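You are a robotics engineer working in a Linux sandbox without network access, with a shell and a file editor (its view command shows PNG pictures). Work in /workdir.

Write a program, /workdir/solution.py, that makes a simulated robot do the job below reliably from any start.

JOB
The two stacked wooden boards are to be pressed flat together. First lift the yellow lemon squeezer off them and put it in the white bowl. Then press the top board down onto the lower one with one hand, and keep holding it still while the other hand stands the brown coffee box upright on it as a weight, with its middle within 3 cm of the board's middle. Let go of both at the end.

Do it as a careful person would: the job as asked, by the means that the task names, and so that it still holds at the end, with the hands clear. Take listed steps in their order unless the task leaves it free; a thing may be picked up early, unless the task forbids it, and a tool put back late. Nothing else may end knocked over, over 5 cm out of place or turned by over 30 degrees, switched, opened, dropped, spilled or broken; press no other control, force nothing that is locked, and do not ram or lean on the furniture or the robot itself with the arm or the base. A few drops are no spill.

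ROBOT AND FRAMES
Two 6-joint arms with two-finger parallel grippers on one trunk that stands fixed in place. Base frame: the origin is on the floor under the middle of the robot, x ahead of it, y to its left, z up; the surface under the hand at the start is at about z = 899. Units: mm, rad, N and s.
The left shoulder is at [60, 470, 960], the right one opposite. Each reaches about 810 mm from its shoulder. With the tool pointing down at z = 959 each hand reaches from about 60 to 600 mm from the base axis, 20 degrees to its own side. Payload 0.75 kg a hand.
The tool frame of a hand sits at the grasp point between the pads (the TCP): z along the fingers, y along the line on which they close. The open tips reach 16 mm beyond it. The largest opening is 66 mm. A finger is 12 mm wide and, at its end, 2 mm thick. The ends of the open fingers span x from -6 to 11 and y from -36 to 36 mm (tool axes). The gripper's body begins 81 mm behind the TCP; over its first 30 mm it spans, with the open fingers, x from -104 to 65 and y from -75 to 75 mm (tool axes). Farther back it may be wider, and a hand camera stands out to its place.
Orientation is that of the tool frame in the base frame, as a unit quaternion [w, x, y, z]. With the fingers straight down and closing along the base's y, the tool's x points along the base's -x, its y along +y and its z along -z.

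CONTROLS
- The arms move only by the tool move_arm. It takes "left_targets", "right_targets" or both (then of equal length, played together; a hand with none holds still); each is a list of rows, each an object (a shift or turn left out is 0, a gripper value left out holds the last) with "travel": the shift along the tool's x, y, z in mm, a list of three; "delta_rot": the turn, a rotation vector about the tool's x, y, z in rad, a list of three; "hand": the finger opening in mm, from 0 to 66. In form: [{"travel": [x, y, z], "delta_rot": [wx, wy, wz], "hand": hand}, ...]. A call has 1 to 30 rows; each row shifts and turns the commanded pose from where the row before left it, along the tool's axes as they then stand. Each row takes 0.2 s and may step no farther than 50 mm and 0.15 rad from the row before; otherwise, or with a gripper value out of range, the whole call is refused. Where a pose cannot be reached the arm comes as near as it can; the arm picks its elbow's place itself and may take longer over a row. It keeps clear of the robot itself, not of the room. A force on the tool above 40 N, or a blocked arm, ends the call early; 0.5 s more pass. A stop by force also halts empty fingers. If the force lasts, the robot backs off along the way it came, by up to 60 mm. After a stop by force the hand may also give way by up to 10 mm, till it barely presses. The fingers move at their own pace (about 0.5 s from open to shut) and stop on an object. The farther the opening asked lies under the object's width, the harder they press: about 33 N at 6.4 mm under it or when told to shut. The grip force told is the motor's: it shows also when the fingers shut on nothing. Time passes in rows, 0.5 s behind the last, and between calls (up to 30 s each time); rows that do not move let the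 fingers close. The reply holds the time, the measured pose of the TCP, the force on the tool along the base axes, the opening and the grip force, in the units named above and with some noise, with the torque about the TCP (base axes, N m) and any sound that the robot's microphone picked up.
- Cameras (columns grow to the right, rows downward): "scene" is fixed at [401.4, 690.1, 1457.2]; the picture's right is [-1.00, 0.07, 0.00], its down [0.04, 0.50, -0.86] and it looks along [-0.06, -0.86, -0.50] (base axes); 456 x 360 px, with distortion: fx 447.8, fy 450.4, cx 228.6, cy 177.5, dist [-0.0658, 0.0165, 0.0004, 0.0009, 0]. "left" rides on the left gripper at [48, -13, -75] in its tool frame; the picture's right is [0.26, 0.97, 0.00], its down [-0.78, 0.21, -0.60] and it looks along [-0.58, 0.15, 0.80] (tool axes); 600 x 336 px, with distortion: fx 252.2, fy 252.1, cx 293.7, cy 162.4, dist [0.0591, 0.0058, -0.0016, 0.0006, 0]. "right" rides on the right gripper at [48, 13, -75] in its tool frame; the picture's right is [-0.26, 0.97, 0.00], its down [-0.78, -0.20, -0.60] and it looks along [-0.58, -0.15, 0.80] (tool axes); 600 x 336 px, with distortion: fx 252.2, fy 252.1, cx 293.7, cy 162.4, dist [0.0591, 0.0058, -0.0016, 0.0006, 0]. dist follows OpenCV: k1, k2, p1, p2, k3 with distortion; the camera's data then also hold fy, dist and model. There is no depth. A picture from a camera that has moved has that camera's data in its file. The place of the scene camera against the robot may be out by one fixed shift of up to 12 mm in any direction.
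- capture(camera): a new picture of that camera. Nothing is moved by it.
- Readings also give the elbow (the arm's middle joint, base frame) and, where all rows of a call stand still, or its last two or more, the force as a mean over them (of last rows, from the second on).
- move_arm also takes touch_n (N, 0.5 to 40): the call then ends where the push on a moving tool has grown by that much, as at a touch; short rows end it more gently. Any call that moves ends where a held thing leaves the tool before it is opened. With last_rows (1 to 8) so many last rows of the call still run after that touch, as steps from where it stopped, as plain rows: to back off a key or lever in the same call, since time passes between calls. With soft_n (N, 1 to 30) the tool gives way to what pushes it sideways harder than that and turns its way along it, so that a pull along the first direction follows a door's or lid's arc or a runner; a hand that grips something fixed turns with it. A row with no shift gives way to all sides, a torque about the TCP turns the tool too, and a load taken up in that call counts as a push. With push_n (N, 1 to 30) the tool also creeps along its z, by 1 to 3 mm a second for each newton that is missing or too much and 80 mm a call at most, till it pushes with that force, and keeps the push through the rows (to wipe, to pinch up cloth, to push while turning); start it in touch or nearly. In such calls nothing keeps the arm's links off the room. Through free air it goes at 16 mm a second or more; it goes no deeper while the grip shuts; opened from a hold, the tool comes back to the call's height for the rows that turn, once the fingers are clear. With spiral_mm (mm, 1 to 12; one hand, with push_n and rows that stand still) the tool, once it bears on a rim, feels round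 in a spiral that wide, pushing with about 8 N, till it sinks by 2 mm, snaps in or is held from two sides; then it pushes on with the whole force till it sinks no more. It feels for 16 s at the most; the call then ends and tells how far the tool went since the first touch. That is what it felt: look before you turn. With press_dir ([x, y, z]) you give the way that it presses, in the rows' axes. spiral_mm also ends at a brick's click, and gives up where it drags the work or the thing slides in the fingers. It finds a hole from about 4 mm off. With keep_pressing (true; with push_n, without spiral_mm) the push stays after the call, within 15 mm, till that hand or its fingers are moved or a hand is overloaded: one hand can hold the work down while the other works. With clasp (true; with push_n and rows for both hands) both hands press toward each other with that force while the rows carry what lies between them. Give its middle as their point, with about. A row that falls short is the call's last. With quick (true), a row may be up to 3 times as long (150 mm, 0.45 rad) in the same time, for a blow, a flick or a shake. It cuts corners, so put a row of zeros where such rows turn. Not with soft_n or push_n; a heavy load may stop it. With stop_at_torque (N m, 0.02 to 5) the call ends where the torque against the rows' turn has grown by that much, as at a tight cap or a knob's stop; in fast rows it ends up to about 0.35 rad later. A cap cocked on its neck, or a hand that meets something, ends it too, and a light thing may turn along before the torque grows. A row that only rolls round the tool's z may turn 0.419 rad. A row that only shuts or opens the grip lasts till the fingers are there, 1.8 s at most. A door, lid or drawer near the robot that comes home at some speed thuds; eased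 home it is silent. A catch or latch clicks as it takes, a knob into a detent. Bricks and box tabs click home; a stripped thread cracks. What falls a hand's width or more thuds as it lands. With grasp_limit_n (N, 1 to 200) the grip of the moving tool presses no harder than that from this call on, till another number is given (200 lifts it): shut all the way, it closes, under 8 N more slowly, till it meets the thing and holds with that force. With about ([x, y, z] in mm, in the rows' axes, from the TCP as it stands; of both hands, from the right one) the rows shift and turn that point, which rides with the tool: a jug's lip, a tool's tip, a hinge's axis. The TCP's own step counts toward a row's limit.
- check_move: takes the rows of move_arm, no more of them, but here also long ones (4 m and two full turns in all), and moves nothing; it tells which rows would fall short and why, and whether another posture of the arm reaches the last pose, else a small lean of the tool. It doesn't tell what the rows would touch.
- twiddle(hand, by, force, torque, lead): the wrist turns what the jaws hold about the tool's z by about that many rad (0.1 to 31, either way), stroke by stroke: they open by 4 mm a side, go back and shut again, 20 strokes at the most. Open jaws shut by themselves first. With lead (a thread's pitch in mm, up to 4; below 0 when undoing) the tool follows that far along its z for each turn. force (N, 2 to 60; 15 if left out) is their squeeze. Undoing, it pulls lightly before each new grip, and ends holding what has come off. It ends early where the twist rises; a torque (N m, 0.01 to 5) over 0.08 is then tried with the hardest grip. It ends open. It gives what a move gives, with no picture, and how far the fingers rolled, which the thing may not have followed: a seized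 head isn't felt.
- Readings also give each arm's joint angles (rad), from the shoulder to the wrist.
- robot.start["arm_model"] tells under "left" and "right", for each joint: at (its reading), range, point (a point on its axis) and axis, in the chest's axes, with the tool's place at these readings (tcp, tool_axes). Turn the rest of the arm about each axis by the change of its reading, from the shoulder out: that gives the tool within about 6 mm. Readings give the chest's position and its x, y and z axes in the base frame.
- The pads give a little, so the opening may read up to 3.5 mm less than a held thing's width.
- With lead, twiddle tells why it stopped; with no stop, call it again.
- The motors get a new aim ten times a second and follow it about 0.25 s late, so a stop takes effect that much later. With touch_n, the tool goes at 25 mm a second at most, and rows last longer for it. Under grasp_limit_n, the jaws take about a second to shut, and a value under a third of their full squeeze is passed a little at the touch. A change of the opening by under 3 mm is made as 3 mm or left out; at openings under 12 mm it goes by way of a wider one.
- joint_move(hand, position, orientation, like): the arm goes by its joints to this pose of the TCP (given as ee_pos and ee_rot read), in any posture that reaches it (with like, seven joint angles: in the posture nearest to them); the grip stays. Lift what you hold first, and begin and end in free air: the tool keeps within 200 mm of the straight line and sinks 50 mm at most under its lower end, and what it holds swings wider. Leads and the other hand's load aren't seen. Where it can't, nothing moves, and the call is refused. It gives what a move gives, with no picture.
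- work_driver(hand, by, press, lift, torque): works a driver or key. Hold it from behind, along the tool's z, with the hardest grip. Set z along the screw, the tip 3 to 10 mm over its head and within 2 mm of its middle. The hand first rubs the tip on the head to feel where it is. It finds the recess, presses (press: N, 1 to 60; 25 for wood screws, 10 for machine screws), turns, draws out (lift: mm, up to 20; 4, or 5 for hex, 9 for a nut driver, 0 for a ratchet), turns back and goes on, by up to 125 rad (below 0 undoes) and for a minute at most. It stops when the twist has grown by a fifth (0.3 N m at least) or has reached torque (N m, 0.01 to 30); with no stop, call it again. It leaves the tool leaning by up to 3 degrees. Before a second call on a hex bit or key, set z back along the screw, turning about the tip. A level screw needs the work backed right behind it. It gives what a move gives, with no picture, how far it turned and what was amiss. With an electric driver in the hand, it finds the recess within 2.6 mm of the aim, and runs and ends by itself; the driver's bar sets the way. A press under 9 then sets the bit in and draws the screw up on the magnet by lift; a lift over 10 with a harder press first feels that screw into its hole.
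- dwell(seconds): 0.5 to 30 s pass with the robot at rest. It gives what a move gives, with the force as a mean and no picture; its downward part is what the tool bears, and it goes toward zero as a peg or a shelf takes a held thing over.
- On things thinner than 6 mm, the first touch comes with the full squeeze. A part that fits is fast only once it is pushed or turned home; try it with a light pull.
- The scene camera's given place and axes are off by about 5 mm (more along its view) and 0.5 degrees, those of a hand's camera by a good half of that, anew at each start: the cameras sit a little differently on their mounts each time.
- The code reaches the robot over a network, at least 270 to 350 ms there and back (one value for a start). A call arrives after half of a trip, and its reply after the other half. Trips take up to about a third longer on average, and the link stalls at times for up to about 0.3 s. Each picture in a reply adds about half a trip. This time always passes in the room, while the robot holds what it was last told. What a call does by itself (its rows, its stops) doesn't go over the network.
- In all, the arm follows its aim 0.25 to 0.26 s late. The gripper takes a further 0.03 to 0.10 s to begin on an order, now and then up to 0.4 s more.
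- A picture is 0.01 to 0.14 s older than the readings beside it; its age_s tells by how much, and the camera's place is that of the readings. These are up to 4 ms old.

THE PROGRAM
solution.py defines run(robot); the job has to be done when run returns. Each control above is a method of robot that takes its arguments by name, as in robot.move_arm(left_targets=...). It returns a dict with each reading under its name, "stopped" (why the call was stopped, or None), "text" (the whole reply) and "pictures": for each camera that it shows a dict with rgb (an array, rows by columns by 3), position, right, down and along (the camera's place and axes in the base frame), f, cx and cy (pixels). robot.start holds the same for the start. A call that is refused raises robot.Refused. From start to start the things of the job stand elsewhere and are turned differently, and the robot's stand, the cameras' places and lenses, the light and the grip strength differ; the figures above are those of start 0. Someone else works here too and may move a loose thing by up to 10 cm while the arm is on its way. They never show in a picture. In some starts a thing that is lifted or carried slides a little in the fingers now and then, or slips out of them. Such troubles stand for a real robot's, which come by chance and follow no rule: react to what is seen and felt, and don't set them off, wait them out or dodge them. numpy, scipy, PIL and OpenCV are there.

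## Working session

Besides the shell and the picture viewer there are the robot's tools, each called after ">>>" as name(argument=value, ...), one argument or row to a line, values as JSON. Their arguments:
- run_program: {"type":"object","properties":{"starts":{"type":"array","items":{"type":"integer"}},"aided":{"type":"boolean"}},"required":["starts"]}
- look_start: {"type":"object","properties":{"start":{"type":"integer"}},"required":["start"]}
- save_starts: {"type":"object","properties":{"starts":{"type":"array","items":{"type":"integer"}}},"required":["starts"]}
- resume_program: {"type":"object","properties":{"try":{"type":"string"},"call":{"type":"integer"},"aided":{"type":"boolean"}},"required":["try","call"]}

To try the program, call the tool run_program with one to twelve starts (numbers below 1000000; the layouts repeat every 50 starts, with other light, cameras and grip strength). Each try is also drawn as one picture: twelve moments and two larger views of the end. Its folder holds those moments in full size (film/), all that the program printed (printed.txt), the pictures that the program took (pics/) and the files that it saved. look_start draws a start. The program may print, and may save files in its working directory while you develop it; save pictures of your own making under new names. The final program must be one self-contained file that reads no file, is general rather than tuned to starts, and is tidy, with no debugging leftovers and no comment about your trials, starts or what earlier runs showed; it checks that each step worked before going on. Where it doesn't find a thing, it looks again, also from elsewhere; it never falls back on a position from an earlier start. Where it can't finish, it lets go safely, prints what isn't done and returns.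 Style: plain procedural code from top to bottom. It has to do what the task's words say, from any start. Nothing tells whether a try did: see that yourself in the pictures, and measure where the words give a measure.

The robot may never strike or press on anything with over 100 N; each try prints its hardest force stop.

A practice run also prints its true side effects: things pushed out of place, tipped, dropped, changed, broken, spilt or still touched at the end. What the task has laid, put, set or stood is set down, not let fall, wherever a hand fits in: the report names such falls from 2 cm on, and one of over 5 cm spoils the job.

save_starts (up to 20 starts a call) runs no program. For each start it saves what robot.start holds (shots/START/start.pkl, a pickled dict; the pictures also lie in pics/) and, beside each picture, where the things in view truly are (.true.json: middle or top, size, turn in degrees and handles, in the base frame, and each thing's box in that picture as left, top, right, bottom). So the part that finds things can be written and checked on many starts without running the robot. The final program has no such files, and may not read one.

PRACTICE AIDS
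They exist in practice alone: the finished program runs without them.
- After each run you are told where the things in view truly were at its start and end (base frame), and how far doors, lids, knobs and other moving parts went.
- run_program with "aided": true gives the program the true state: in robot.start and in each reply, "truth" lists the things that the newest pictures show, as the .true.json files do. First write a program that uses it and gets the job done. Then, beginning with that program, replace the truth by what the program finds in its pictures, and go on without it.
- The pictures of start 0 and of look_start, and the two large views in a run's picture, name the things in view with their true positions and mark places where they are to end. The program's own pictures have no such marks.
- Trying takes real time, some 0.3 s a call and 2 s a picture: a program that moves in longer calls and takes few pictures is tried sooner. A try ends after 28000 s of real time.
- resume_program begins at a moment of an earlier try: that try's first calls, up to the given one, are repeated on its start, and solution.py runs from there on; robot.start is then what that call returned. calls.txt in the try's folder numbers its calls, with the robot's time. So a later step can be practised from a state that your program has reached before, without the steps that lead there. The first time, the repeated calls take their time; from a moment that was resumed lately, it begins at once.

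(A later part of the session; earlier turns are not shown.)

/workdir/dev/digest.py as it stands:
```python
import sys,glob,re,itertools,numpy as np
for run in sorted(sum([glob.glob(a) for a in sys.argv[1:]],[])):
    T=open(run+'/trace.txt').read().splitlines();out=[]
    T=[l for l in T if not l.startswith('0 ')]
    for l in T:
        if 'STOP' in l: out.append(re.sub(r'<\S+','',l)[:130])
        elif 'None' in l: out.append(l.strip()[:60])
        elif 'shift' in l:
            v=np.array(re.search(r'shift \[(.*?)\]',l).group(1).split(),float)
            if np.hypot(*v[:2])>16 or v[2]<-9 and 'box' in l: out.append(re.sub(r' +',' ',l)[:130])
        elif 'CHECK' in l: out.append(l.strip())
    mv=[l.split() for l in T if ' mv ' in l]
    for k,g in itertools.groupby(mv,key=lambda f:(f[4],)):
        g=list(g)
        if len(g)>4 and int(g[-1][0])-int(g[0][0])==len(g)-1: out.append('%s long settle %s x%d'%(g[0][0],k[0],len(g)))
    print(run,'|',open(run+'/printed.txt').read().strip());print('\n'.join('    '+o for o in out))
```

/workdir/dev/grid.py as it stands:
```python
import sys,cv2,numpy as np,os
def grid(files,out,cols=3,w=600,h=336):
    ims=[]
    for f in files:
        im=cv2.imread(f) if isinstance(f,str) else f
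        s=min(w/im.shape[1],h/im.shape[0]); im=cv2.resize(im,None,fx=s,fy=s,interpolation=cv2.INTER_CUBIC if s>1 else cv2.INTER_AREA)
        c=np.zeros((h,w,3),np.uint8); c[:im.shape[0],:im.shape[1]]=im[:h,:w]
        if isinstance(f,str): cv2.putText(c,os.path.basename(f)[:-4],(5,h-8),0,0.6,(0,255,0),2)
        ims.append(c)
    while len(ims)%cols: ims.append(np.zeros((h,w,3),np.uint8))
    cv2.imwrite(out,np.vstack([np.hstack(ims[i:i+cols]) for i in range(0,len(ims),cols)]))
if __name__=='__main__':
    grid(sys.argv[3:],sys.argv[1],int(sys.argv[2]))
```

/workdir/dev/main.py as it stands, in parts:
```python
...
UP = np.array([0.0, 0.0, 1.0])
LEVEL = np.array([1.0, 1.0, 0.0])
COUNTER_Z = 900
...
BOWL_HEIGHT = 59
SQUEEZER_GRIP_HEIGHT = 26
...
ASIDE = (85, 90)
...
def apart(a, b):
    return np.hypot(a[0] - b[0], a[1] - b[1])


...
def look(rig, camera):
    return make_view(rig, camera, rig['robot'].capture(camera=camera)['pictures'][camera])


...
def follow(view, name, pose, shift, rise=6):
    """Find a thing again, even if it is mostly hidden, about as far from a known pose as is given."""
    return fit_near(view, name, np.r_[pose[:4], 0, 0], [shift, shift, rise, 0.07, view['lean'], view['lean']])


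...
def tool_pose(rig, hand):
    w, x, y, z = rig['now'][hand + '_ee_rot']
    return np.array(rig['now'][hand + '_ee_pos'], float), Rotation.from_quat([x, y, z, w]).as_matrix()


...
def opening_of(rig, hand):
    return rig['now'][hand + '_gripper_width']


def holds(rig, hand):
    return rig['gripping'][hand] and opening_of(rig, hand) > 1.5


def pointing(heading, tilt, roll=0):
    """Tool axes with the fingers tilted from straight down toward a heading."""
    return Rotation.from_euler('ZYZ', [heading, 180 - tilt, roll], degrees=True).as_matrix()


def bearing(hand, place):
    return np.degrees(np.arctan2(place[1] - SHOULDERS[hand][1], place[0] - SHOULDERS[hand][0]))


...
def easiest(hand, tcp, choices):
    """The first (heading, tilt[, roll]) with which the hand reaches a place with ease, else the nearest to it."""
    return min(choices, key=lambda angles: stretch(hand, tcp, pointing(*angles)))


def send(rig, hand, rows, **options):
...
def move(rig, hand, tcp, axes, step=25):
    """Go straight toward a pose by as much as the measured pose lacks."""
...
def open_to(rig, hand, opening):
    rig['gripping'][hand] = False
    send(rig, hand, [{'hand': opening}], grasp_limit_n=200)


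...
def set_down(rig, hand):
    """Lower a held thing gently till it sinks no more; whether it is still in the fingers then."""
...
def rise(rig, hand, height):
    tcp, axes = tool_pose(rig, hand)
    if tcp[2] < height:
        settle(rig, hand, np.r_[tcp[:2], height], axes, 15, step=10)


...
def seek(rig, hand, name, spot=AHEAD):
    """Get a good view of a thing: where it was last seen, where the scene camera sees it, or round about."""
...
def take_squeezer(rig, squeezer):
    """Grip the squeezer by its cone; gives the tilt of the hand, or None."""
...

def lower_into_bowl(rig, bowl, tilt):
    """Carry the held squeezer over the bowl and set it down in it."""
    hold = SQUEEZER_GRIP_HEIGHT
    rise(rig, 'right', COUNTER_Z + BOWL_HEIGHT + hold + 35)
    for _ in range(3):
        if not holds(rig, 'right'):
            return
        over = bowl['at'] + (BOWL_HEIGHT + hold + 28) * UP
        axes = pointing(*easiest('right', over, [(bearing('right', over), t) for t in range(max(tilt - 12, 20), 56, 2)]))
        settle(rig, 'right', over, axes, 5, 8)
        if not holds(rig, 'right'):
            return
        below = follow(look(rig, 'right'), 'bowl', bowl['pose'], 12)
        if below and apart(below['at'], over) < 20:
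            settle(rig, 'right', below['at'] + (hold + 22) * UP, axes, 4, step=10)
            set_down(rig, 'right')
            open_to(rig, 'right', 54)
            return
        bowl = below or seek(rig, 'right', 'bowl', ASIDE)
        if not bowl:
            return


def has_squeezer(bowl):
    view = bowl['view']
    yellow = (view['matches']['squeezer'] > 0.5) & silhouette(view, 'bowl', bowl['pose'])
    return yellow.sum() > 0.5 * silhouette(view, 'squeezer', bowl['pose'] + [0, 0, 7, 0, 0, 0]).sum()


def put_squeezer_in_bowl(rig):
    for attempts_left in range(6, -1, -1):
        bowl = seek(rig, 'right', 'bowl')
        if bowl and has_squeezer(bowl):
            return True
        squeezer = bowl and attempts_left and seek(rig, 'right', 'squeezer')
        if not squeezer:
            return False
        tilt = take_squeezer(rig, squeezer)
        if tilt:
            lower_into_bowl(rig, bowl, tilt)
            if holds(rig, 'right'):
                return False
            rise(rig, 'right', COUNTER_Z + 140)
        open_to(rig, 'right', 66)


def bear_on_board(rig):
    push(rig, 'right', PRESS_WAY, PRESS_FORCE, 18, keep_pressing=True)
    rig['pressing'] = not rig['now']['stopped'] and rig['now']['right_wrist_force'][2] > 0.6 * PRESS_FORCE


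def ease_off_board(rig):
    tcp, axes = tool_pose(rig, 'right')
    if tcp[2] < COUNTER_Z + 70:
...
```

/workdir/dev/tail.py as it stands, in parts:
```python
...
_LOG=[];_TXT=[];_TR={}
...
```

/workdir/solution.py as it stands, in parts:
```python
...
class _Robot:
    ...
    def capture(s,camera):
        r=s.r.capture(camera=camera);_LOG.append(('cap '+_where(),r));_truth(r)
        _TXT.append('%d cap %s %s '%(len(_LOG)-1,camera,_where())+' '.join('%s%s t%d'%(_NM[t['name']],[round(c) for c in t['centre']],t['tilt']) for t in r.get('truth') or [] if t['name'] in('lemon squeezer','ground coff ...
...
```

>>> run_program(
  starts=[58,59,63,68,50,52,57,55],
  aided=true,
)

```text
start 58: the program ran to its end; ended at 124 s after 67 calls; force stops 0; side effects: none; picture: runs/011_start58/film.png
truly, at the start (base frame, mm): lemon squeezer middle [490.0, 50.0, 942.0], turned 90.0 degrees; cereal bowl middle [504.0, -136.0, 930.0], turned -111.0 degrees; wooden board middle [490.0, 50.0, 918.0], turned 180.0 degrees; ground coffee box middle [563.0, 201.0, 970.0], turned 90.0 degrees; wooden board middle [490.0, 50.0, 906.0], turned 180.0 degrees; kitchen timer dial middle [438.0, -280.0, 932.0], turned to 0.0 degrees (shut 0.0, open 327.0); kitchen timer middle [438.0, -280.0, 912.0], turned -90.0 degrees; bread roll middle [518.0, 380.0, 923.0]
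truly, at the end (base frame, mm): lemon squeezer middle [501.0, -143.0, 925.0], turned 78.0 degrees; cereal bowl middle [500.0, -142.0, 930.0], turned -107.0 degrees; wooden board middle [492.0, 51.0, 918.0], turned 180.0 degrees; ground coffee box middle [492.0, 47.0, 994.0], turned 92.0 degrees; wooden board middle [491.0, 51.0, 906.0], turned -180.0 degrees; kitchen timer dial middle [438.0, -280.0, 932.0], turned to 0.0 degrees (shut 0.0, open 327.0); bread roll middle [518.0, 380.0, 923.0]; kitchen timer middle [438.0, -280.0, 912.0], turned -90.0 degrees; red mug middle [700.0, -179.0, 946.0], turned -85.0 degrees; dinner plate middle [738.0, 200.0, 912.0], turned -93.0 degrees; egg middle [411.0, 560.0, 924.0], turned -121.0 degrees
truly, parts that move: kitchen timer dial turns from 0 (shut) to 327 (open) degrees: 0 at the start, 0 to 0 on the way, 0 at the end; mini oven temperature dial turns from 0 (shut) to 270 (open) degrees: 0 at the start, 0 to 0 on the way, 0 at the end; dishwasher start button slides from 0 (shut) to 2 (open) mm: -0 at the start, -0 to -0 on the way, -0 at the end; mini oven timer dial turns from 0 (shut) to 270 (open) degrees: -0 at the start, -0 to -0 on the way, -0 at the end; sandwich press plate turns from 0 (shut) to 100 (open) degrees: -0 at the start, -0 to -0 on the way, -0 at the end; cloth drawer slides from 0 (shut) to 408 (open) mm: -0 at the start, -0 to -0 on the way, -0 at the end

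start 59: the program ran to its end; ended at 115 s after 61 calls; force stops 0; side effects: none; picture: runs/011_start59/film.png
truly, at the start (base frame, mm): lemon squeezer middle [490.0, 0.0, 942.0], turned 90.0 degrees; cereal bowl middle [510.0, -200.0, 930.0], turned 90.0 degrees; wooden board middle [490.0, 0.0, 918.0], turned 180.0 degrees; ground coffee box middle [564.0, 205.0, 970.0], turned 90.0 degrees; wooden board middle [490.0, 0.0, 906.0], turned 180.0 degrees; kitchen timer dial middle [438.0, -330.0, 932.0], turned to 0.0 degrees (shut 0.0, open 327.0); kitchen timer middle [438.0, -330.0, 912.0], turned -90.0 degrees; bread roll middle [518.0, 330.0, 923.0]
truly, at the end (base frame, mm): lemon squeezer middle [511.0, -200.0, 925.0], turned 78.0 degrees; cereal bowl middle [510.0, -200.0, 930.0], turned 90.0 degrees; wooden board middle [492.0, 1.0, 918.0], turned -180.0 degrees; ground coffee box middle [496.0, 4.0, 994.0], turned 108.0 degrees; wooden board middle [491.0, 1.0, 906.0], turned -180.0 degrees; kitchen timer dial middle [438.0, -330.0, 932.0], turned to 0.0 degrees (shut 0.0, open 327.0); kitchen timer middle [438.0, -330.0, 912.0], turned -90.0 degrees; dinner plate middle [738.0, 150.0, 912.0], turned -93.0 degrees; red mug middle [700.0, -229.0, 946.0], turned -85.0 degrees; cloth drawer middle [562.0, 155.0, 737.0], slid to -0.0 (shut 0.0, open 408.0)
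truly, parts that move: kitchen timer dial turns from 0 (shut) to 327 (open) degrees: 0 at the start, 0 to 0 on the way, 0 at the end; dishwasher start button slides from 0 (shut) to 2 (open) mm: -0 at the start, -0 to -0 on the way, -0 at the end; sandwich press plate turns from 0 (shut) to 100 (open) degrees: -0 at the start, -0 to -0 on the way, -0 at the end; cloth drawer slides from 0 (shut) to 408 (open) mm: -0 at the start, -0 to -0 on the way, -0 at the end; mini oven timer dial turns from 0 (shut) to 270 (open) degrees: -0 at the start, -0 to -0 on the way, -0 at the end

start 63: the program ran to its end; ended at 120 s after 66 calls; force stops 0; side effects: none; picture: runs/011_start63/film.png
truly, at the start (base frame, mm): lemon squeezer middle [440.0, -50.0, 942.0], turned 90.0 degrees; cereal bowl middle [479.0, -245.0, 930.0], turned 99.0 degrees; wooden board middle [440.0, -50.0, 918.0], turned 180.0 degrees; ground coffee box middle [434.0, 111.0, 970.0], turned 90.0 degrees; kitchen timer dial middle [388.0, -380.0, 932.0], turned to 0.0 degrees (shut 0.0, open 327.0); kitchen timer middle [388.0, -380.0, 912.0], turned -90.0 degrees; wooden board middle [440.0, -50.0, 906.0], turned 180.0 degrees; bread roll middle [468.0, 280.0, 923.0]; red mug middle [650.0, -279.0, 946.0], turned -85.0 degrees; egg middle [361.0, 460.0, 924.0], turned -121.0 degrees; small egg tray middle [358.0, 480.0, 911.0], turned -90.0 degrees
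truly, at the end (base frame, mm): lemon squeezer middle [477.0, -243.0, 925.0], turned 73.0 degrees; cereal bowl middle [478.0, -243.0, 930.0], turned 101.0 degrees; wooden board middle [441.0, -49.0, 918.0], turned 180.0 degrees; ground coffee box middle [438.0, -55.0, 994.0], turned 102.0 degrees; wooden board middle [441.0, -49.0, 906.0], turned 180.0 degrees; kitchen timer dial middle [388.0, -380.0, 932.0], turned to 0.0 degrees (shut 0.0, open 327.0); kitchen timer middle [388.0, -380.0, 912.0], turned -90.0 degrees; dinner plate middle [688.0, 100.0, 912.0], turned -93.0 degrees; red mug middle [650.0, -279.0, 946.0], turned -85.0 degrees; cloth drawer middle [512.0, 105.0, 737.0], slid to -0.0 (shut 0.0, open 408.0)
truly, parts that move: kitchen timer dial turns from 0 (shut) to 327 (open) degrees: 0 at the start, 0 to 0 on the way, 0 at the end; mini oven timer dial turns from 0 (shut) to 270 (open) degrees: -0 at the start, -0 to -0 on the way, -0 at the end; dishwasher start button slides from 0 (shut) to 2 (open) mm: -0 at the start, -0 to -0 on the way, -0 at the end; sandwich press plate turns from 0 (shut) to 100 (open) degrees: -0 at the start, -0 to -0 on the way, -0 at the end; cloth drawer slides from 0 (shut) to 408 (open) mm: -0 at the start, -0 to -0 on the way, -0 at the end

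start 68: the program ran to its end; ended at 115 s after 64 calls; force stops 0; side effects: none; picture: runs/011_start68/film.png
truly, at the start (base frame, mm): lemon squeezer middle [440.0, -50.0, 942.0], turned 90.0 degrees; cereal bowl middle [372.0, -222.0, 930.0], turned 88.0 degrees; wooden board middle [440.0, -50.0, 918.0], turned 180.0 degrees; ground coffee box middle [497.0, 147.0, 970.0], turned 90.0 degrees; kitchen timer dial middle [388.0, -380.0, 932.0], turned to 0.0 degrees (shut 0.0, open 327.0); wooden board middle [440.0, -50.0, 906.0], turned 180.0 degrees; kitchen timer middle [388.0, -380.0, 912.0], turned -90.0 degrees; bread roll middle [468.0, 280.0, 923.0]; red mug middle [650.0, -279.0, 946.0], turned -85.0 degrees; egg middle [361.0, 460.0, 924.0], turned -121.0 degrees
truly, at the end (base frame, mm): lemon squeezer middle [368.0, -221.0, 925.0], turned 85.0 degrees; cereal bowl middle [369.0, -221.0, 930.0], turned 89.0 degrees; wooden board middle [441.0, -48.0, 918.0], turned 180.0 degrees; ground coffee box middle [440.0, -52.0, 994.0], turned 98.0 degrees; wooden board middle [440.0, -49.0, 906.0], turned 180.0 degrees; bread roll middle [468.0, 280.0, 923.0]; kitchen timer dial middle [388.0, -380.0, 932.0], turned to 0.0 degrees (shut 0.0, open 327.0); kitchen timer middle [388.0, -380.0, 912.0], turned -90.0 degrees; dinner plate middle [688.0, 100.0, 912.0], turned -93.0 degrees; egg middle [361.0, 460.0, 924.0], turned -121.0 degrees; red mug middle [650.0, -279.0, 946.0], turned -85.0 degrees; cloth drawer middle [512.0, 105.0, 737.0], slid to -0.0 (shut 0.0, open 408.0); small egg tray middle [358.0, 480.0, 911.0], turned -90.0 degrees
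truly, parts that move: kitchen timer dial turns from 0 (shut) to 327 (open) degrees: 0 at the start, 0 to 0 on the way, 0 at the end; mini oven temperature dial turns from 0 (shut) to 270 (open) degrees: -0 at the start, -0 to -0 on the way, -0 at the end; mini oven timer dial turns from 0 (shut) to 270 (open) degrees: -0 at the start, -0 to -0 on the way, -0 at the end; dishwasher start button slides from 0 (shut) to 2 (open) mm: -0 at the start, -0 to -0 on the way, -0 at the end; cloth drawer slides from 0 (shut) to 408 (open) mm: -0 at the start, -0 to -0 on the way, -0 at the end

start 50: the program ran to its end; ended at 115 s after 64 calls; force stops 0; side effects: none; picture: runs/011_start50/film.png
truly, at the start (base frame, mm): lemon squeezer middle [440.0, 50.0, 942.0], turned 90.0 degrees; cereal bowl middle [397.0, -131.0, 930.0], turned 2.0 degrees; wooden board middle [440.0, 50.0, 918.0], turned -180.0 degrees; ground coffee box middle [315.0, 234.0, 970.0], turned 90.0 degrees; wooden board middle [440.0, 50.0, 906.0], turned -180.0 degrees; kitchen timer dial middle [388.0, -280.0, 932.0], turned to 0.0 degrees (shut 0.0, open 327.0); kitchen timer middle [388.0, -280.0, 912.0], turned -90.0 degrees; bread roll middle [468.0, 380.0, 923.0]; red mug middle [650.0, -178.0, 946.0], turned -85.0 degrees; egg middle [361.0, 560.0, 924.0], turned -121.0 degrees; dinner plate middle [688.0, 200.0, 912.0], turned -93.0 degrees; cloth drawer middle [512.0, 205.0, 737.0], slid to -0.0 (shut 0.0, open 408.0)
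truly, at the end (base frame, mm): lemon squeezer middle [397.0, -132.0, 925.0], turned 80.0 degrees; cereal bowl middle [397.0, -131.0, 930.0], turned 2.0 degrees; wooden board middle [441.0, 51.0, 918.0], turned -180.0 degrees; ground coffee box middle [444.0, 50.0, 994.0], turned 94.0 degrees; wooden board middle [441.0, 51.0, 906.0], turned -180.0 degrees; kitchen timer dial middle [388.0, -280.0, 932.0], turned to 0.0 degrees (shut 0.0, open 327.0); kitchen timer middle [388.0, -280.0, 912.0], turned -90.0 degrees; bread roll middle [468.0, 380.0, 923.0]; red mug middle [650.0, -178.0, 946.0], turned -85.0 degrees; dinner plate middle [688.0, 200.0, 912.0], turned -93.0 degrees
truly, parts that move: kitchen timer dial turns from 0 (shut) to 327 (open) degrees: 0 at the start, 0 to 0 on the way, 0 at the end; cloth drawer slides from 0 (shut) to 408 (open) mm: -0 at the start, -0 to -0 on the way, -0 at the end; mini oven timer dial turns from 0 (shut) to 270 (open) degrees: -0 at the start, -0 to -0 on the way, -0 at the end; sandwich press plate turns from 0 (shut) to 100 (open) degrees: -0 at the start, -0 to -0 on the way, -0 at the end

start 52: the program ran to its end; ended at 148 s after 79 calls; force stops 0; side effects: none; picture: runs/011_start52/film.png
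truly, at the start (base frame, mm): lemon squeezer middle [440.0, 50.0, 942.0], turned 90.0 degrees; cereal bowl middle [408.0, -145.0, 930.0], turned 1.0 degrees; wooden board middle [440.0, 50.0, 918.0], turned 180.0 degrees; ground coffee box middle [322.0, 330.0, 970.0], turned 90.0 degrees; wooden board middle [440.0, 50.0, 906.0], turned 180.0 degrees; kitchen timer dial middle [388.0, -280.0, 932.0], turned to 0.0 degrees (shut 0.0, open 327.0); bread roll middle [468.0, 380.0, 923.0]; kitchen timer middle [388.0, -280.0, 912.0], turned -90.0 degrees; red mug middle [650.0, -179.0, 946.0], turned -85.0 degrees; egg middle [361.0, 560.0, 924.0], turned -121.0 degrees; cloth drawer middle [512.0, 205.0, 737.0], slid to -0.0 (shut 0.0, open 408.0); small egg tray middle [358.0, 580.0, 911.0], turned -90.0 degrees; dinner plate middle [688.0, 200.0, 912.0], turned -93.0 degrees
truly, at the end (base frame, mm): lemon squeezer middle [408.0, -146.0, 925.0], turned 78.0 degrees; cereal bowl middle [408.0, -145.0, 930.0], turned 1.0 degrees; wooden board middle [441.0, 52.0, 918.0], turned -180.0 degrees; ground coffee box middle [441.0, 48.0, 994.0], turned 92.0 degrees; wooden board middle [441.0, 51.0, 906.0], turned -180.0 degrees; kitchen timer dial middle [388.0, -280.0, 932.0], turned to 0.0 degrees (shut 0.0, open 327.0); kitchen timer middle [388.0, -280.0, 912.0], turned -90.0 degrees; bread roll middle [468.0, 380.0, 923.0]; red mug middle [650.0, -179.0, 946.0], turned -85.0 degrees; dinner plate middle [688.0, 200.0, 912.0], turned -93.0 degrees
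truly, parts that move: kitchen timer dial turns from 0 (shut) to 327 (open) degrees: 0 at the start, 0 to 0 on the way, 0 at the end; cloth drawer slides from 0 (shut) to 408 (open) mm: -0 at the start, -0 to -0 on the way, -0 at the end; mini oven temperature dial turns from 0 (shut) to 270 (open) degrees: -0 at the start, -0 to -0 on the way, -0 at the end; mini oven timer dial turns from 0 (shut) to 270 (open) degrees: -0 at the start, -0 to -0 on the way, -0 at the end; sandwich press plate turns from 0 (shut) to 100 (open) degrees: -0 at the start, -0 to -0 on the way, -0 at the end; dishwasher program dial turns from 0 (shut) to 240 (open) degrees: 0 at the start, 0 to 0 on the way, 0 at the end

start 57: the program ran to its end; ended at 124 s after 73 calls; force stops 0; side effects: none; picture: runs/011_start57/film.png
truly, at the start (base frame, mm): lemon squeezer middle [440.0, -50.0, 942.0], turned 90.0 degrees; cereal bowl middle [451.0, -242.0, 930.0], turned 167.0 degrees; wooden board middle [440.0, -50.0, 918.0], turned 180.0 degrees; ground coffee box middle [359.0, 89.0, 970.0], turned 90.0 degrees; kitchen timer dial middle [388.0, -380.0, 932.0], turned to 0.0 degrees (shut 0.0, open 327.0); wooden board middle [440.0, -50.0, 906.0], turned 180.0 degrees; kitchen timer middle [388.0, -380.0, 912.0], turned -90.0 degrees; bread roll middle [468.0, 280.0, 923.0]; red mug middle [650.0, -279.0, 946.0], turned -85.0 degrees; egg middle [361.0, 460.0, 924.0], turned -121.0 degrees; cloth drawer middle [512.0, 105.0, 737.0], slid to -0.0 (shut 0.0, open 408.0); small egg tray middle [358.0, 480.0, 911.0], turned -90.0 degrees
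truly, at the end (base frame, mm): lemon squeezer middle [453.0, -245.0, 925.0], turned 73.0 degrees; cereal bowl middle [452.0, -244.0, 930.0], turned 167.0 degrees; wooden board middle [441.0, -49.0, 918.0], turned -180.0 degrees; ground coffee box middle [440.0, -45.0, 994.0], turned 100.0 degrees; wooden board middle [441.0, -49.0, 906.0], turned -180.0 degrees; bread roll middle [468.0, 280.0, 923.0]; kitchen timer dial middle [388.0, -380.0, 932.0], turned to 0.0 degrees (shut 0.0, open 327.0); kitchen timer middle [388.0, -380.0, 912.0], turned -90.0 degrees; dinner plate middle [688.0, 100.0, 912.0], turned -93.0 degrees; egg middle [361.0, 460.0, 924.0], turned -121.0 degrees; red mug middle [650.0, -279.0, 946.0], turned -85.0 degrees; cloth drawer middle [512.0, 105.0, 737.0], slid to -0.0 (shut 0.0, open 408.0); small egg tray middle [358.0, 480.0, 911.0], turned -90.0 degrees
truly, parts that move: kitchen timer dial turns from 0 (shut) to 327 (open) degrees: 0 at the start, 0 to 0 on the way, 0 at the end; cloth drawer slides from 0 (shut) to 408 (open) mm: -0 at the start, -0 to -0 on the way, -0 at the end; mini oven temperature dial turns from 0 (shut) to 270 (open) degrees: 0 at the start, 0 to 0 on the way, 0 at the end; mini oven timer dial turns from 0 (shut) to 270 (open) degrees: -0 at the start, -0 to -0 on the way, -0 at the end; dishwasher start button slides from 0 (shut) to 2 (open) mm: -0 at the start, -0 to -0 on the way, -0 at the end; sandwich press plate turns from 0 (shut) to 100 (open) degrees: -0 at the start, -0 to -0 on the way, -0 at the end

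start 55: the program ran to its end; ended at 123 s after 67 calls; force stops 0; side effects: none; picture: runs/011_start55/film.png
truly, at the start (base frame, mm): lemon squeezer middle [490.0, 50.0, 942.0], turned 90.0 degrees; cereal bowl middle [432.0, -133.0, 930.0], turned -11.0 degrees; wooden board middle [490.0, 50.0, 918.0], turned 180.0 degrees; ground coffee box middle [499.0, 272.0, 970.0], turned 90.0 degrees; wooden board middle [490.0, 50.0, 906.0], turned 180.0 degrees; kitchen timer dial middle [438.0, -280.0, 932.0], turned to 0.0 degrees (shut 0.0, open 327.0); kitchen timer middle [438.0, -280.0, 912.0], turned -90.0 degrees; bread roll middle [518.0, 380.0, 923.0]
truly, at the end (base frame, mm): lemon squeezer middle [430.0, -132.0, 925.0], turned 84.0 degrees; cereal bowl middle [430.0, -132.0, 930.0], turned -9.0 degrees; wooden board middle [491.0, 51.0, 918.0], turned -180.0 degrees; ground coffee box middle [493.0, 45.0, 994.0], turned 91.0 degrees; wooden board middle [490.0, 50.0, 906.0], turned -180.0 degrees; kitchen timer dial middle [438.0, -280.0, 932.0], turned to 0.0 degrees (shut 0.0, open 327.0); bread roll middle [518.0, 380.0, 923.0]; kitchen timer middle [438.0, -280.0, 912.0], turned -90.0 degrees; red mug middle [700.0, -179.0, 946.0], turned -85.0 degrees; dinner plate middle [738.0, 200.0, 912.0], turned -93.0 degrees
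truly, parts that move: kitchen timer dial turns from 0 (shut) to 327 (open) degrees: 0 at the start, 0 to 0 on the way, 0 at the end; dishwasher start button slides from 0 (shut) to 2 (open) mm: -0 at the start, -0 to -0 on the way, -0 at the end; mini oven temperature dial turns from 0 (shut) to 270 (open) degrees: 0 at the start, 0 to 0 on the way, 0 at the end; cloth drawer slides from 0 (shut) to 408 (open) mm: -0 at the start, -0 to -0 on the way, -0 at the end; sandwich press plate turns from 0 (shut) to 100 (open) degrees: -0 at the start, -0 to -0 on the way, -0 at the end; mini oven timer dial turns from 0 (shut) to 270 (open) degrees: -0 at the start, -0 to -0 on the way, -0 at the end
```

```bash
cd /workdir && python3 dev/digest.py 'runs/011*'
```

```text
runs/011_start50 | 
    CHECK measured [ 3. -2.] true [ 3. -1.]
runs/011_start52 | 
    14   mv r t25 rise:387 [440, 54, 1018] F[-2, -4, -1] w0.0  STOP stopped in row 8 (right hand): the held thing left the tool; the c
    CHECK measured [ 2. -3.] true [ 0. -4.]
runs/011_start55 | 
    CHECK measured [ 4. -6.] true [ 2. -6.]
runs/011_start57 | 
    8 follow squeezer at [420 -63 925] yaw 6 lean [-0.1 -1.7] seen 0.66 score 0.75 shift [-20.4 -21.8 -2.7] err [1 9 1]
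    CHECK measured [3. 5.] true [-2.  4.]
runs/011_start58 | 
    CHECK measured [ 2. -4.] true [ 0. -4.]
runs/011_start59 | 
    44     follow box None
    49     follow box None
    52     follow box None
    CHECK measured [5. 1.] true [4. 3.]
runs/011_start63 | 
    CHECK measured [-2. -7.] true [-3. -6.]
runs/011_start68 | 
    46     follow box None
    48     follow box None
    51     follow box None
    CHECK measured [-0. -6.] true [-1. -4.]
```

```bash
cd /workdir && python3 dev/viewfit.py /tmp/v.png box 011_start59:44 011_start68:46 011_start58:39 && grep "box_hang" -A1 runs/011_start5[89]/trace.txt runs/011_start68/trace.txt | grep -v "^--" | cut -c10-175 | head -24; sed -n '10,18p' runs/011_start52/calls.txt | cut -c1-120
```

```text
10 18.1 s move_arm
11 18.4 s capture
12 20.1 s move_arm
13 21.9 s move_arm
14 24.9 s move_arm
15 26.4 s move_arm
16 29.3 s move_arm
17 32.5 s move_arm
18 33.0 s captureTraceback (most recent call last):
  File "/workdir/dev/viewfit.py", line 19, in <module>
    rig,c,p,r,view=load(run,idx)
                   ~~~~^^^^^^^^^
  File "/workdir/dev/viewfit.py", line 12, in load
    w,r=L[idx];(c,p),=r['pictures'].items()
               ^^^^^^
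ValueError: not enough values to unpack (expected 1, got 0)
```

View /tmp/v.png

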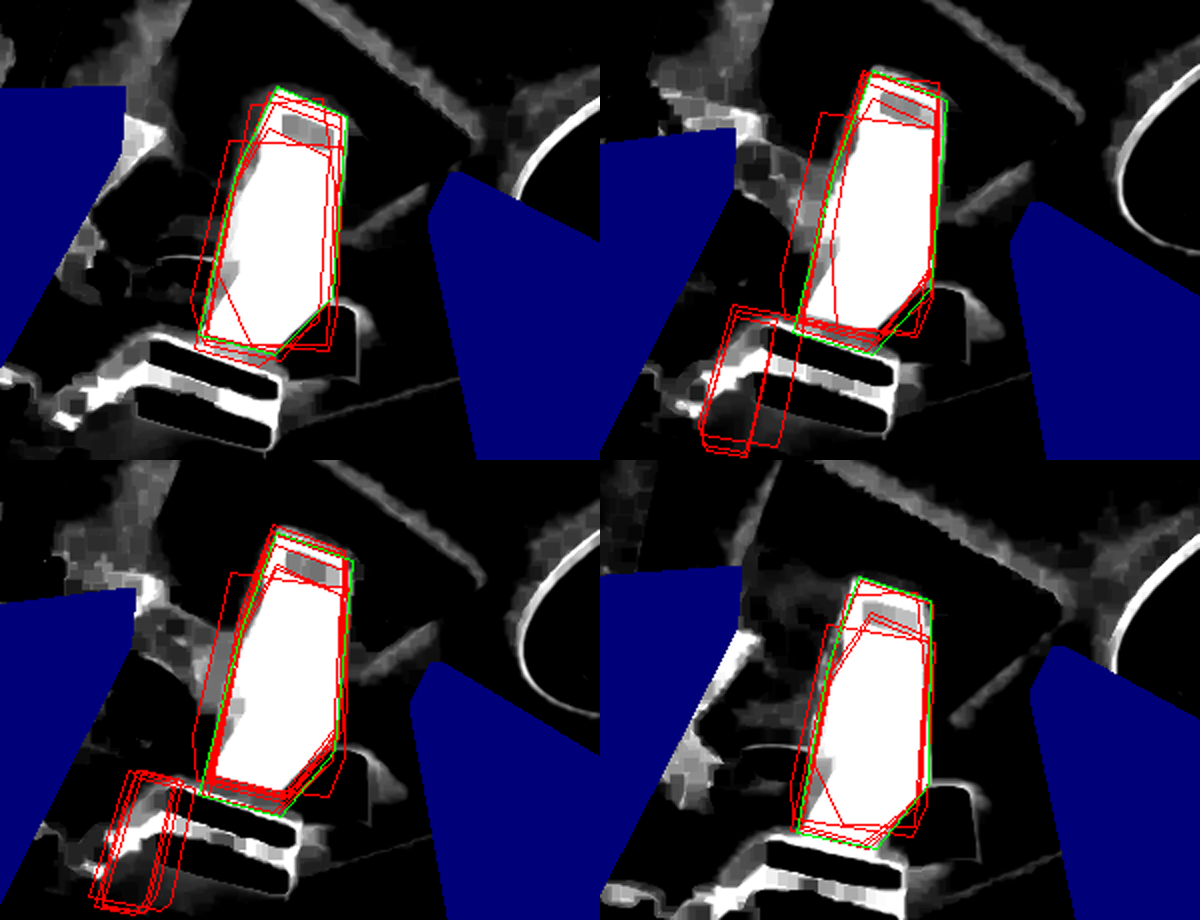

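```bash
cd /workdir && python3 dev/viewfit.py /tmp/v.png box 011_start59:44 011_start68:46 && grep "box_hang" -A1 runs/011_start5[89]/trace.txt runs/011_start68/trace.txt | grep -v "^--" | cut -c10-175 | sed 's/squeezer\[.*t0 box/box/; s/.trace.txt//' | head -24
```

```text
start58:47 cap left box_hang:572<lower_onto_board:587 box[563, 201, 1020] t1
start58-47     follow box at [564 198 953] yaw -90 lean [-0.9 -2.3] seen 0.22 score 0.42 shift [-0.2 -2.5  3.7] err [ 1 -3  4]
start58:50 cap left box_hang:572<lower_onto_board:587 box[537, 148, 1027] t1
start58-50     follow box at [538 145 960] yaw -89 lean [-0.7 -2.9] seen 0.22 score 0.41 shift [-0.2 -2.5  3.5] err [ 1 -3  4]
start58:52 cap left box_hang:572<lower_onto_board:587 box[512, 95, 1025] t1
start58-52     follow box at [513  92 959] yaw -88 lean [-0.5 -2.6] seen 0.22 score 0.42 shift [-0.1 -2.3  3.6] err [ 1 -3  4]
start58:54 cap left box_hang:572<lower_onto_board:587 box[489, 49, 1033] t1
start58-54     follow box at [489  45 967] yaw -86 lean [-0.7 -3.2] seen 0.22 score 0.41 shift [ 0.6 -2.6  3.7] err [ 0 -4  4]
start59:44 cap left box_hang:572<lower_onto_board:587 box[565, 208, 1024] t2
start59-44     follow box None
start59:47 cap left box_hang:572<lower_onto_board:587 box[541, 135, 1032] t2
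start59-47     follow box at [541 126 958] yaw -80 lean [ 2.5 -0.1] seen 0.14 score 0.36 shift [-0.7 -0.5  2.8] err [ 0 -9 -2]
start59:49 cap left box_hang:572<lower_onto_board:587 box[515, 65, 1030] t3
start59-49     follow box None
start59:52 cap left box_hang:572<lower_onto_board:587 box[500, 4, 1027] t4
start59-52     follow box None
start68:46 cap left box_hang:572<lower_onto_board:587 box[498, 146, 1027] t1
start68-46     follow box None
start68:48 cap left box_hang:572<lower_onto_board:587 box[475, 80, 1039] t0
start68-48     follow box None
start68:51 cap left box_hang:572<lower_onto_board:587 box[459, 9, 1037] t1
start68-51     follow box None
start68:53 cap left box_hang:572<lower_onto_board:587 box[436, -49, 1027] t2
start68-53     follow box at [437 -50 948] yaw -84 lean [1.6 1.7] seen 0.18 score 0.36 shift [ 1.7 -0.4  3. ] err [ 1 -1 -8]
```

View /tmp/v.png

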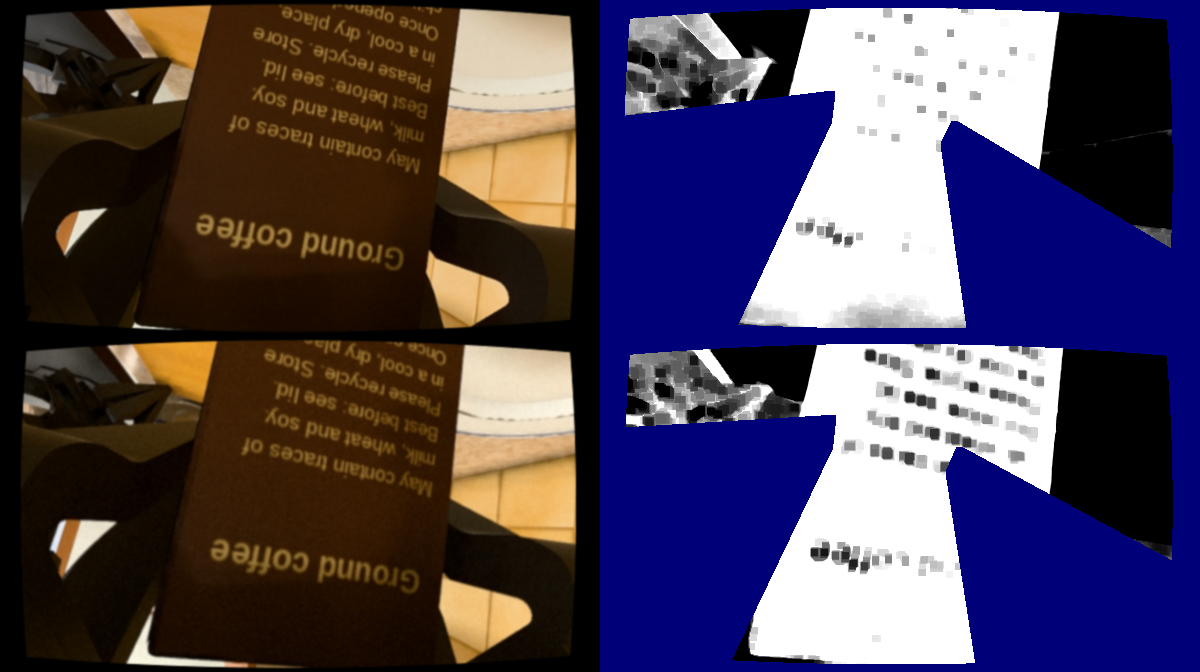

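```bash
cd /workdir && cat > dev/exp_slip.py <<'EOF'

def run(robot):
    rig = {'robot': robot, 'now': robot.start, 'mounts': {}, 'tints': {}, 'places': {},
           'gripping': {'left': False, 'right': True}, 'pressing': False}
    for i in range(10):
        tcp,axes=tool_pose(rig,'right')
        move(rig,'right',tcp+9*UP,axes)
        r=robot.capture(camera='right')
        t=[t for t in r['truth'] if 'squeezer' in t['name']]
        print(rig['now']['t'],np.round(tool_pose(rig,'right')[0]),opening_of(rig,'right'),rig['now']['right_grip_force'],t and (t[0]['centre'],t[0]['tilt']),rig['now']['stopped'])
EOF
cat dev/main.py dev/exp_slip.py > solution.py
```

```text
(no output)
```

>>> resume_program(
  try="011_start52",
  call=13,
  aided=true,
)

```text
start 52: the program ran to its end; ended at 39 s after 20 calls; force stops 0; side effects: lemon squeezer was let fall 3 cm into its place; picture: runs/012_start52/film.png
truly, at the start (base frame, mm): lemon squeezer middle [440.0, 50.0, 942.0], turned 90.0 degrees; cereal bowl middle [408.0, -145.0, 930.0], turned 1.0 degrees; wooden board middle [440.0, 50.0, 918.0], turned 180.0 degrees; ground coffee box middle [322.0, 330.0, 970.0], turned 90.0 degrees; wooden board middle [440.0, 50.0, 906.0], turned 180.0 degrees; kitchen timer dial middle [388.0, -280.0, 932.0], turned to 0.0 degrees (shut 0.0, open 327.0); bread roll middle [468.0, 380.0, 923.0]; kitchen timer middle [388.0, -280.0, 912.0], turned -90.0 degrees; red mug middle [650.0, -179.0, 946.0], turned -85.0 degrees; egg middle [361.0, 560.0, 924.0], turned -121.0 degrees; cloth drawer middle [512.0, 205.0, 737.0], slid to -0.0 (shut 0.0, open 408.0); small egg tray middle [358.0, 580.0, 911.0], turned -90.0 degrees; dinner plate middle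 [688.0, 200.0, 912.0], turned -93.0 degrees
truly, at the end (base frame, mm): lemon squeezer middle [438.0, 44.0, 942.0], turned 89.0 degrees; cereal bowl middle [408.0, -145.0, 930.0], turned 1.0 degrees; wooden board middle [440.0, 50.0, 918.0], turned -180.0 degrees; ground coffee box middle [322.0, 330.0, 970.0], turned 90.0 degrees; wooden board middle [440.0, 50.0, 906.0], turned -180.0 degrees; red mug middle [650.0, -179.0, 946.0], turned -85.0 degrees; dinner plate middle [688.0, 200.0, 912.0], turned -93.0 degrees; bread roll middle [468.0, 380.0, 923.0]; egg middle [361.0, 560.0, 924.0], turned -121.0 degrees; cloth drawer middle [512.0, 205.0, 737.0], slid to -0.0 (shut 0.0, open 408.0); kitchen timer dial middle [388.0, -280.0, 932.0], turned to 0.0 degrees (shut 0.0, open 327.0); kitchen timer middle [388.0, -280.0, 912.0], turned -90.0 degrees; small egg tray middle [358.0, 580.0, 911.0], turned -90.0 degrees; egg middle [362.0, 607.0, 924.0], turned -154.0 degrees; mini oven temperature dial middle [451.0, 668.0, 1092.0], turned to -0.0 degrees (shut 0.0, open 270.0); mini oven timer dial middle [451.0, 668.0, 994.0], turned to -0.0 degrees (shut 0.0, open 270.0)
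truly, parts that move: kitchen timer dial turns from 0 (shut) to 327 (open) degrees: 0 at the start, 0 to 0 on the way, 0 at the end; cloth drawer slides from 0 (shut) to 408 (open) mm: -0 at the start, -0 to -0 on the way, -0 at the end; mini oven temperature dial turns from 0 (shut) to 270 (open) degrees: -0 at the start, -0 to -0 on the way, -0 at the end; mini oven timer dial turns from 0 (shut) to 270 (open) degrees: -0 at the start, -0 to -0 on the way, -0 at the end; sandwich press plate turns from 0 (shut) to 100 (open) degrees: -0 at the start, -0 to -0 on the way, -0 at the end
22.9 [438.  54. 955.] 37.4 14.2 ([440.0, 49.0, 948.0], 1) None
24.6 [439.  54. 966.] 37.4 14.6 ([440.0, 50.0, 959.0], 0) None
26.3 [438.  54. 973.] 37.4 13.9 ([440.0, 50.0, 968.0], 0) None
27.9 [439.  54. 983.] 37.4 14.2 ([438.0, 44.0, 944.0], 2) None
29.6 [439.  54. 985.] 0.0 1.8 ([438.0, 44.0, 942.0], 0) stopped in row 1 (right hand): the held thing left the tool; the commanded pose is now the measured one
31.3 [438.  53. 989.] 0.0 1.7 ([438.0, 44.0, 942.0], 0) None
33.0 [ 438.   53. 1003.] 0.0 1.5 ([438.0, 44.0, 942.0], 0) None
34.6 [ 438.   53. 1018.] 0.0 1.4 ([438.0, 44.0, 942.0], 0) None
36.3 [ 438.   53. 1026.] 0.0 2.1 ([438.0, 44.0, 942.0], 0) None
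38.0 [ 437.   53. 1036.] 0.0 1.6 ([438.0, 44.0, 942.0], 0) None
```

```bash
cd /workdir && python3 - <<'EOF'
p='/workdir/dev/main.py'
s=open(p).read()
def rep(a,b):
    global s
    assert s.count(a)==1,(s.count(a),a)
    s=s.replace(a,b)
a=s.index("def lower_into_bowl(");b=s.index("def has_squeezer(")
s=s[:a]+'''def lower_into_bowl(rig, bowl, tilt):
    """Carry the held squeezer over the bowl and lower it; whether it then rests there, still held."""
    hold = SQUEEZER_GRIP_HEIGHT
    rise(rig, 'right', COUNTER_Z + BOWL_HEIGHT + hold + 35)
    for _ in range(3):
        if not bowl or not holds(rig, 'right'):
            break
        over = bowl['at'] + (BOWL_HEIGHT + hold + 28) * UP
        axes = pointing(*easiest('right', over, [(bearing('right', over), t) for t in range(max(tilt - 12, 20), 56, 2)]))
        settle(rig, 'right', over, axes, 5, 8)
        if not holds(rig, 'right'):
            break
        below = follow(look(rig, 'right'), 'bowl', bowl['pose'], 12)
        if below and apart(below['at'], over) < 20:
            settle(rig, 'right', below['at'] + (hold + 22) * UP, axes, 4, step=10)
            return set_down(rig, 'right')
        bowl = below or seek(rig, 'right', 'bowl', ASIDE)
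    return False


'''+s[b:]
a=s.index("def put_squeezer_in_bowl(");b=s.index("def bear_on_board(")
s=s[:a]+'''def put_squeezer_in_bowl(rig):
    """A squeezer that has slipped from the fingers is taken up again and set down, wherever it fell."""
    laid = False
    for attempts_left in range(6, -1, -1):
        bowl = seek(rig, 'right', 'bowl')
        if not bowl:
            return False
        if laid and has_squeezer(bowl):
            return True
        squeezer = attempts_left and seek(rig, 'right', 'squeezer')
        if not squeezer:
            return has_squeezer(bowl)
        tilt = take_squeezer(rig, squeezer)
        if tilt:
            laid = lower_into_bowl(rig, bowl, tilt)
            if holds(rig, 'right') and not laid:
                return False
            rig['places']['squeezer'] = tool_pose(rig, 'right')[0]
            open_to(rig, 'right', 54)
            rise(rig, 'right', COUNTER_Z + 140)
        open_to(rig, 'right', 66)


'''+s[b:]
open(p,'w').write(s)
EOF
cat > dev/fake_sq.py <<'EOF'

# staged drop of the squeezer at a given distance from the bowl's middle (keyed by the bowl's true x)
_DROP={397:5,476:45,408:75,442:95,457:115,419:135,451:60,463:85}
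_settle=settle;_done=[]
def settle(rig,hand,tcp,axes,*a,**k):
    if _sys._getframe(1).f_code.co_name=='lower_into_bowl' and not _done:
        _done.append(1);d=_DROP[int(round([t for t in _LOG[0][1]['truth'] if 'bowl' in t['name']][0]['centre'][0]))]
        p=tool_pose(rig,hand)[0];v=(p-tcp)*LEVEL;v*=d/np.linalg.norm(v)
        _settle(rig,hand,tcp+v,axes,*a,**k)
        send(rig,hand,[{'hand':66}],grasp_limit_n=200);rig['gripping'][hand]=False;_TXT.append('STOP staged drop at %d'%d)
        return
    _settle(rig,hand,tcp,axes,*a,**k)
EOF
cat dev/main.py dev/tail.py dev/fake_sq.py > solution.py
cat >> solution.py <<'EOF'
def press_board(rig): return False
EOF
```

```text
(no output)
```

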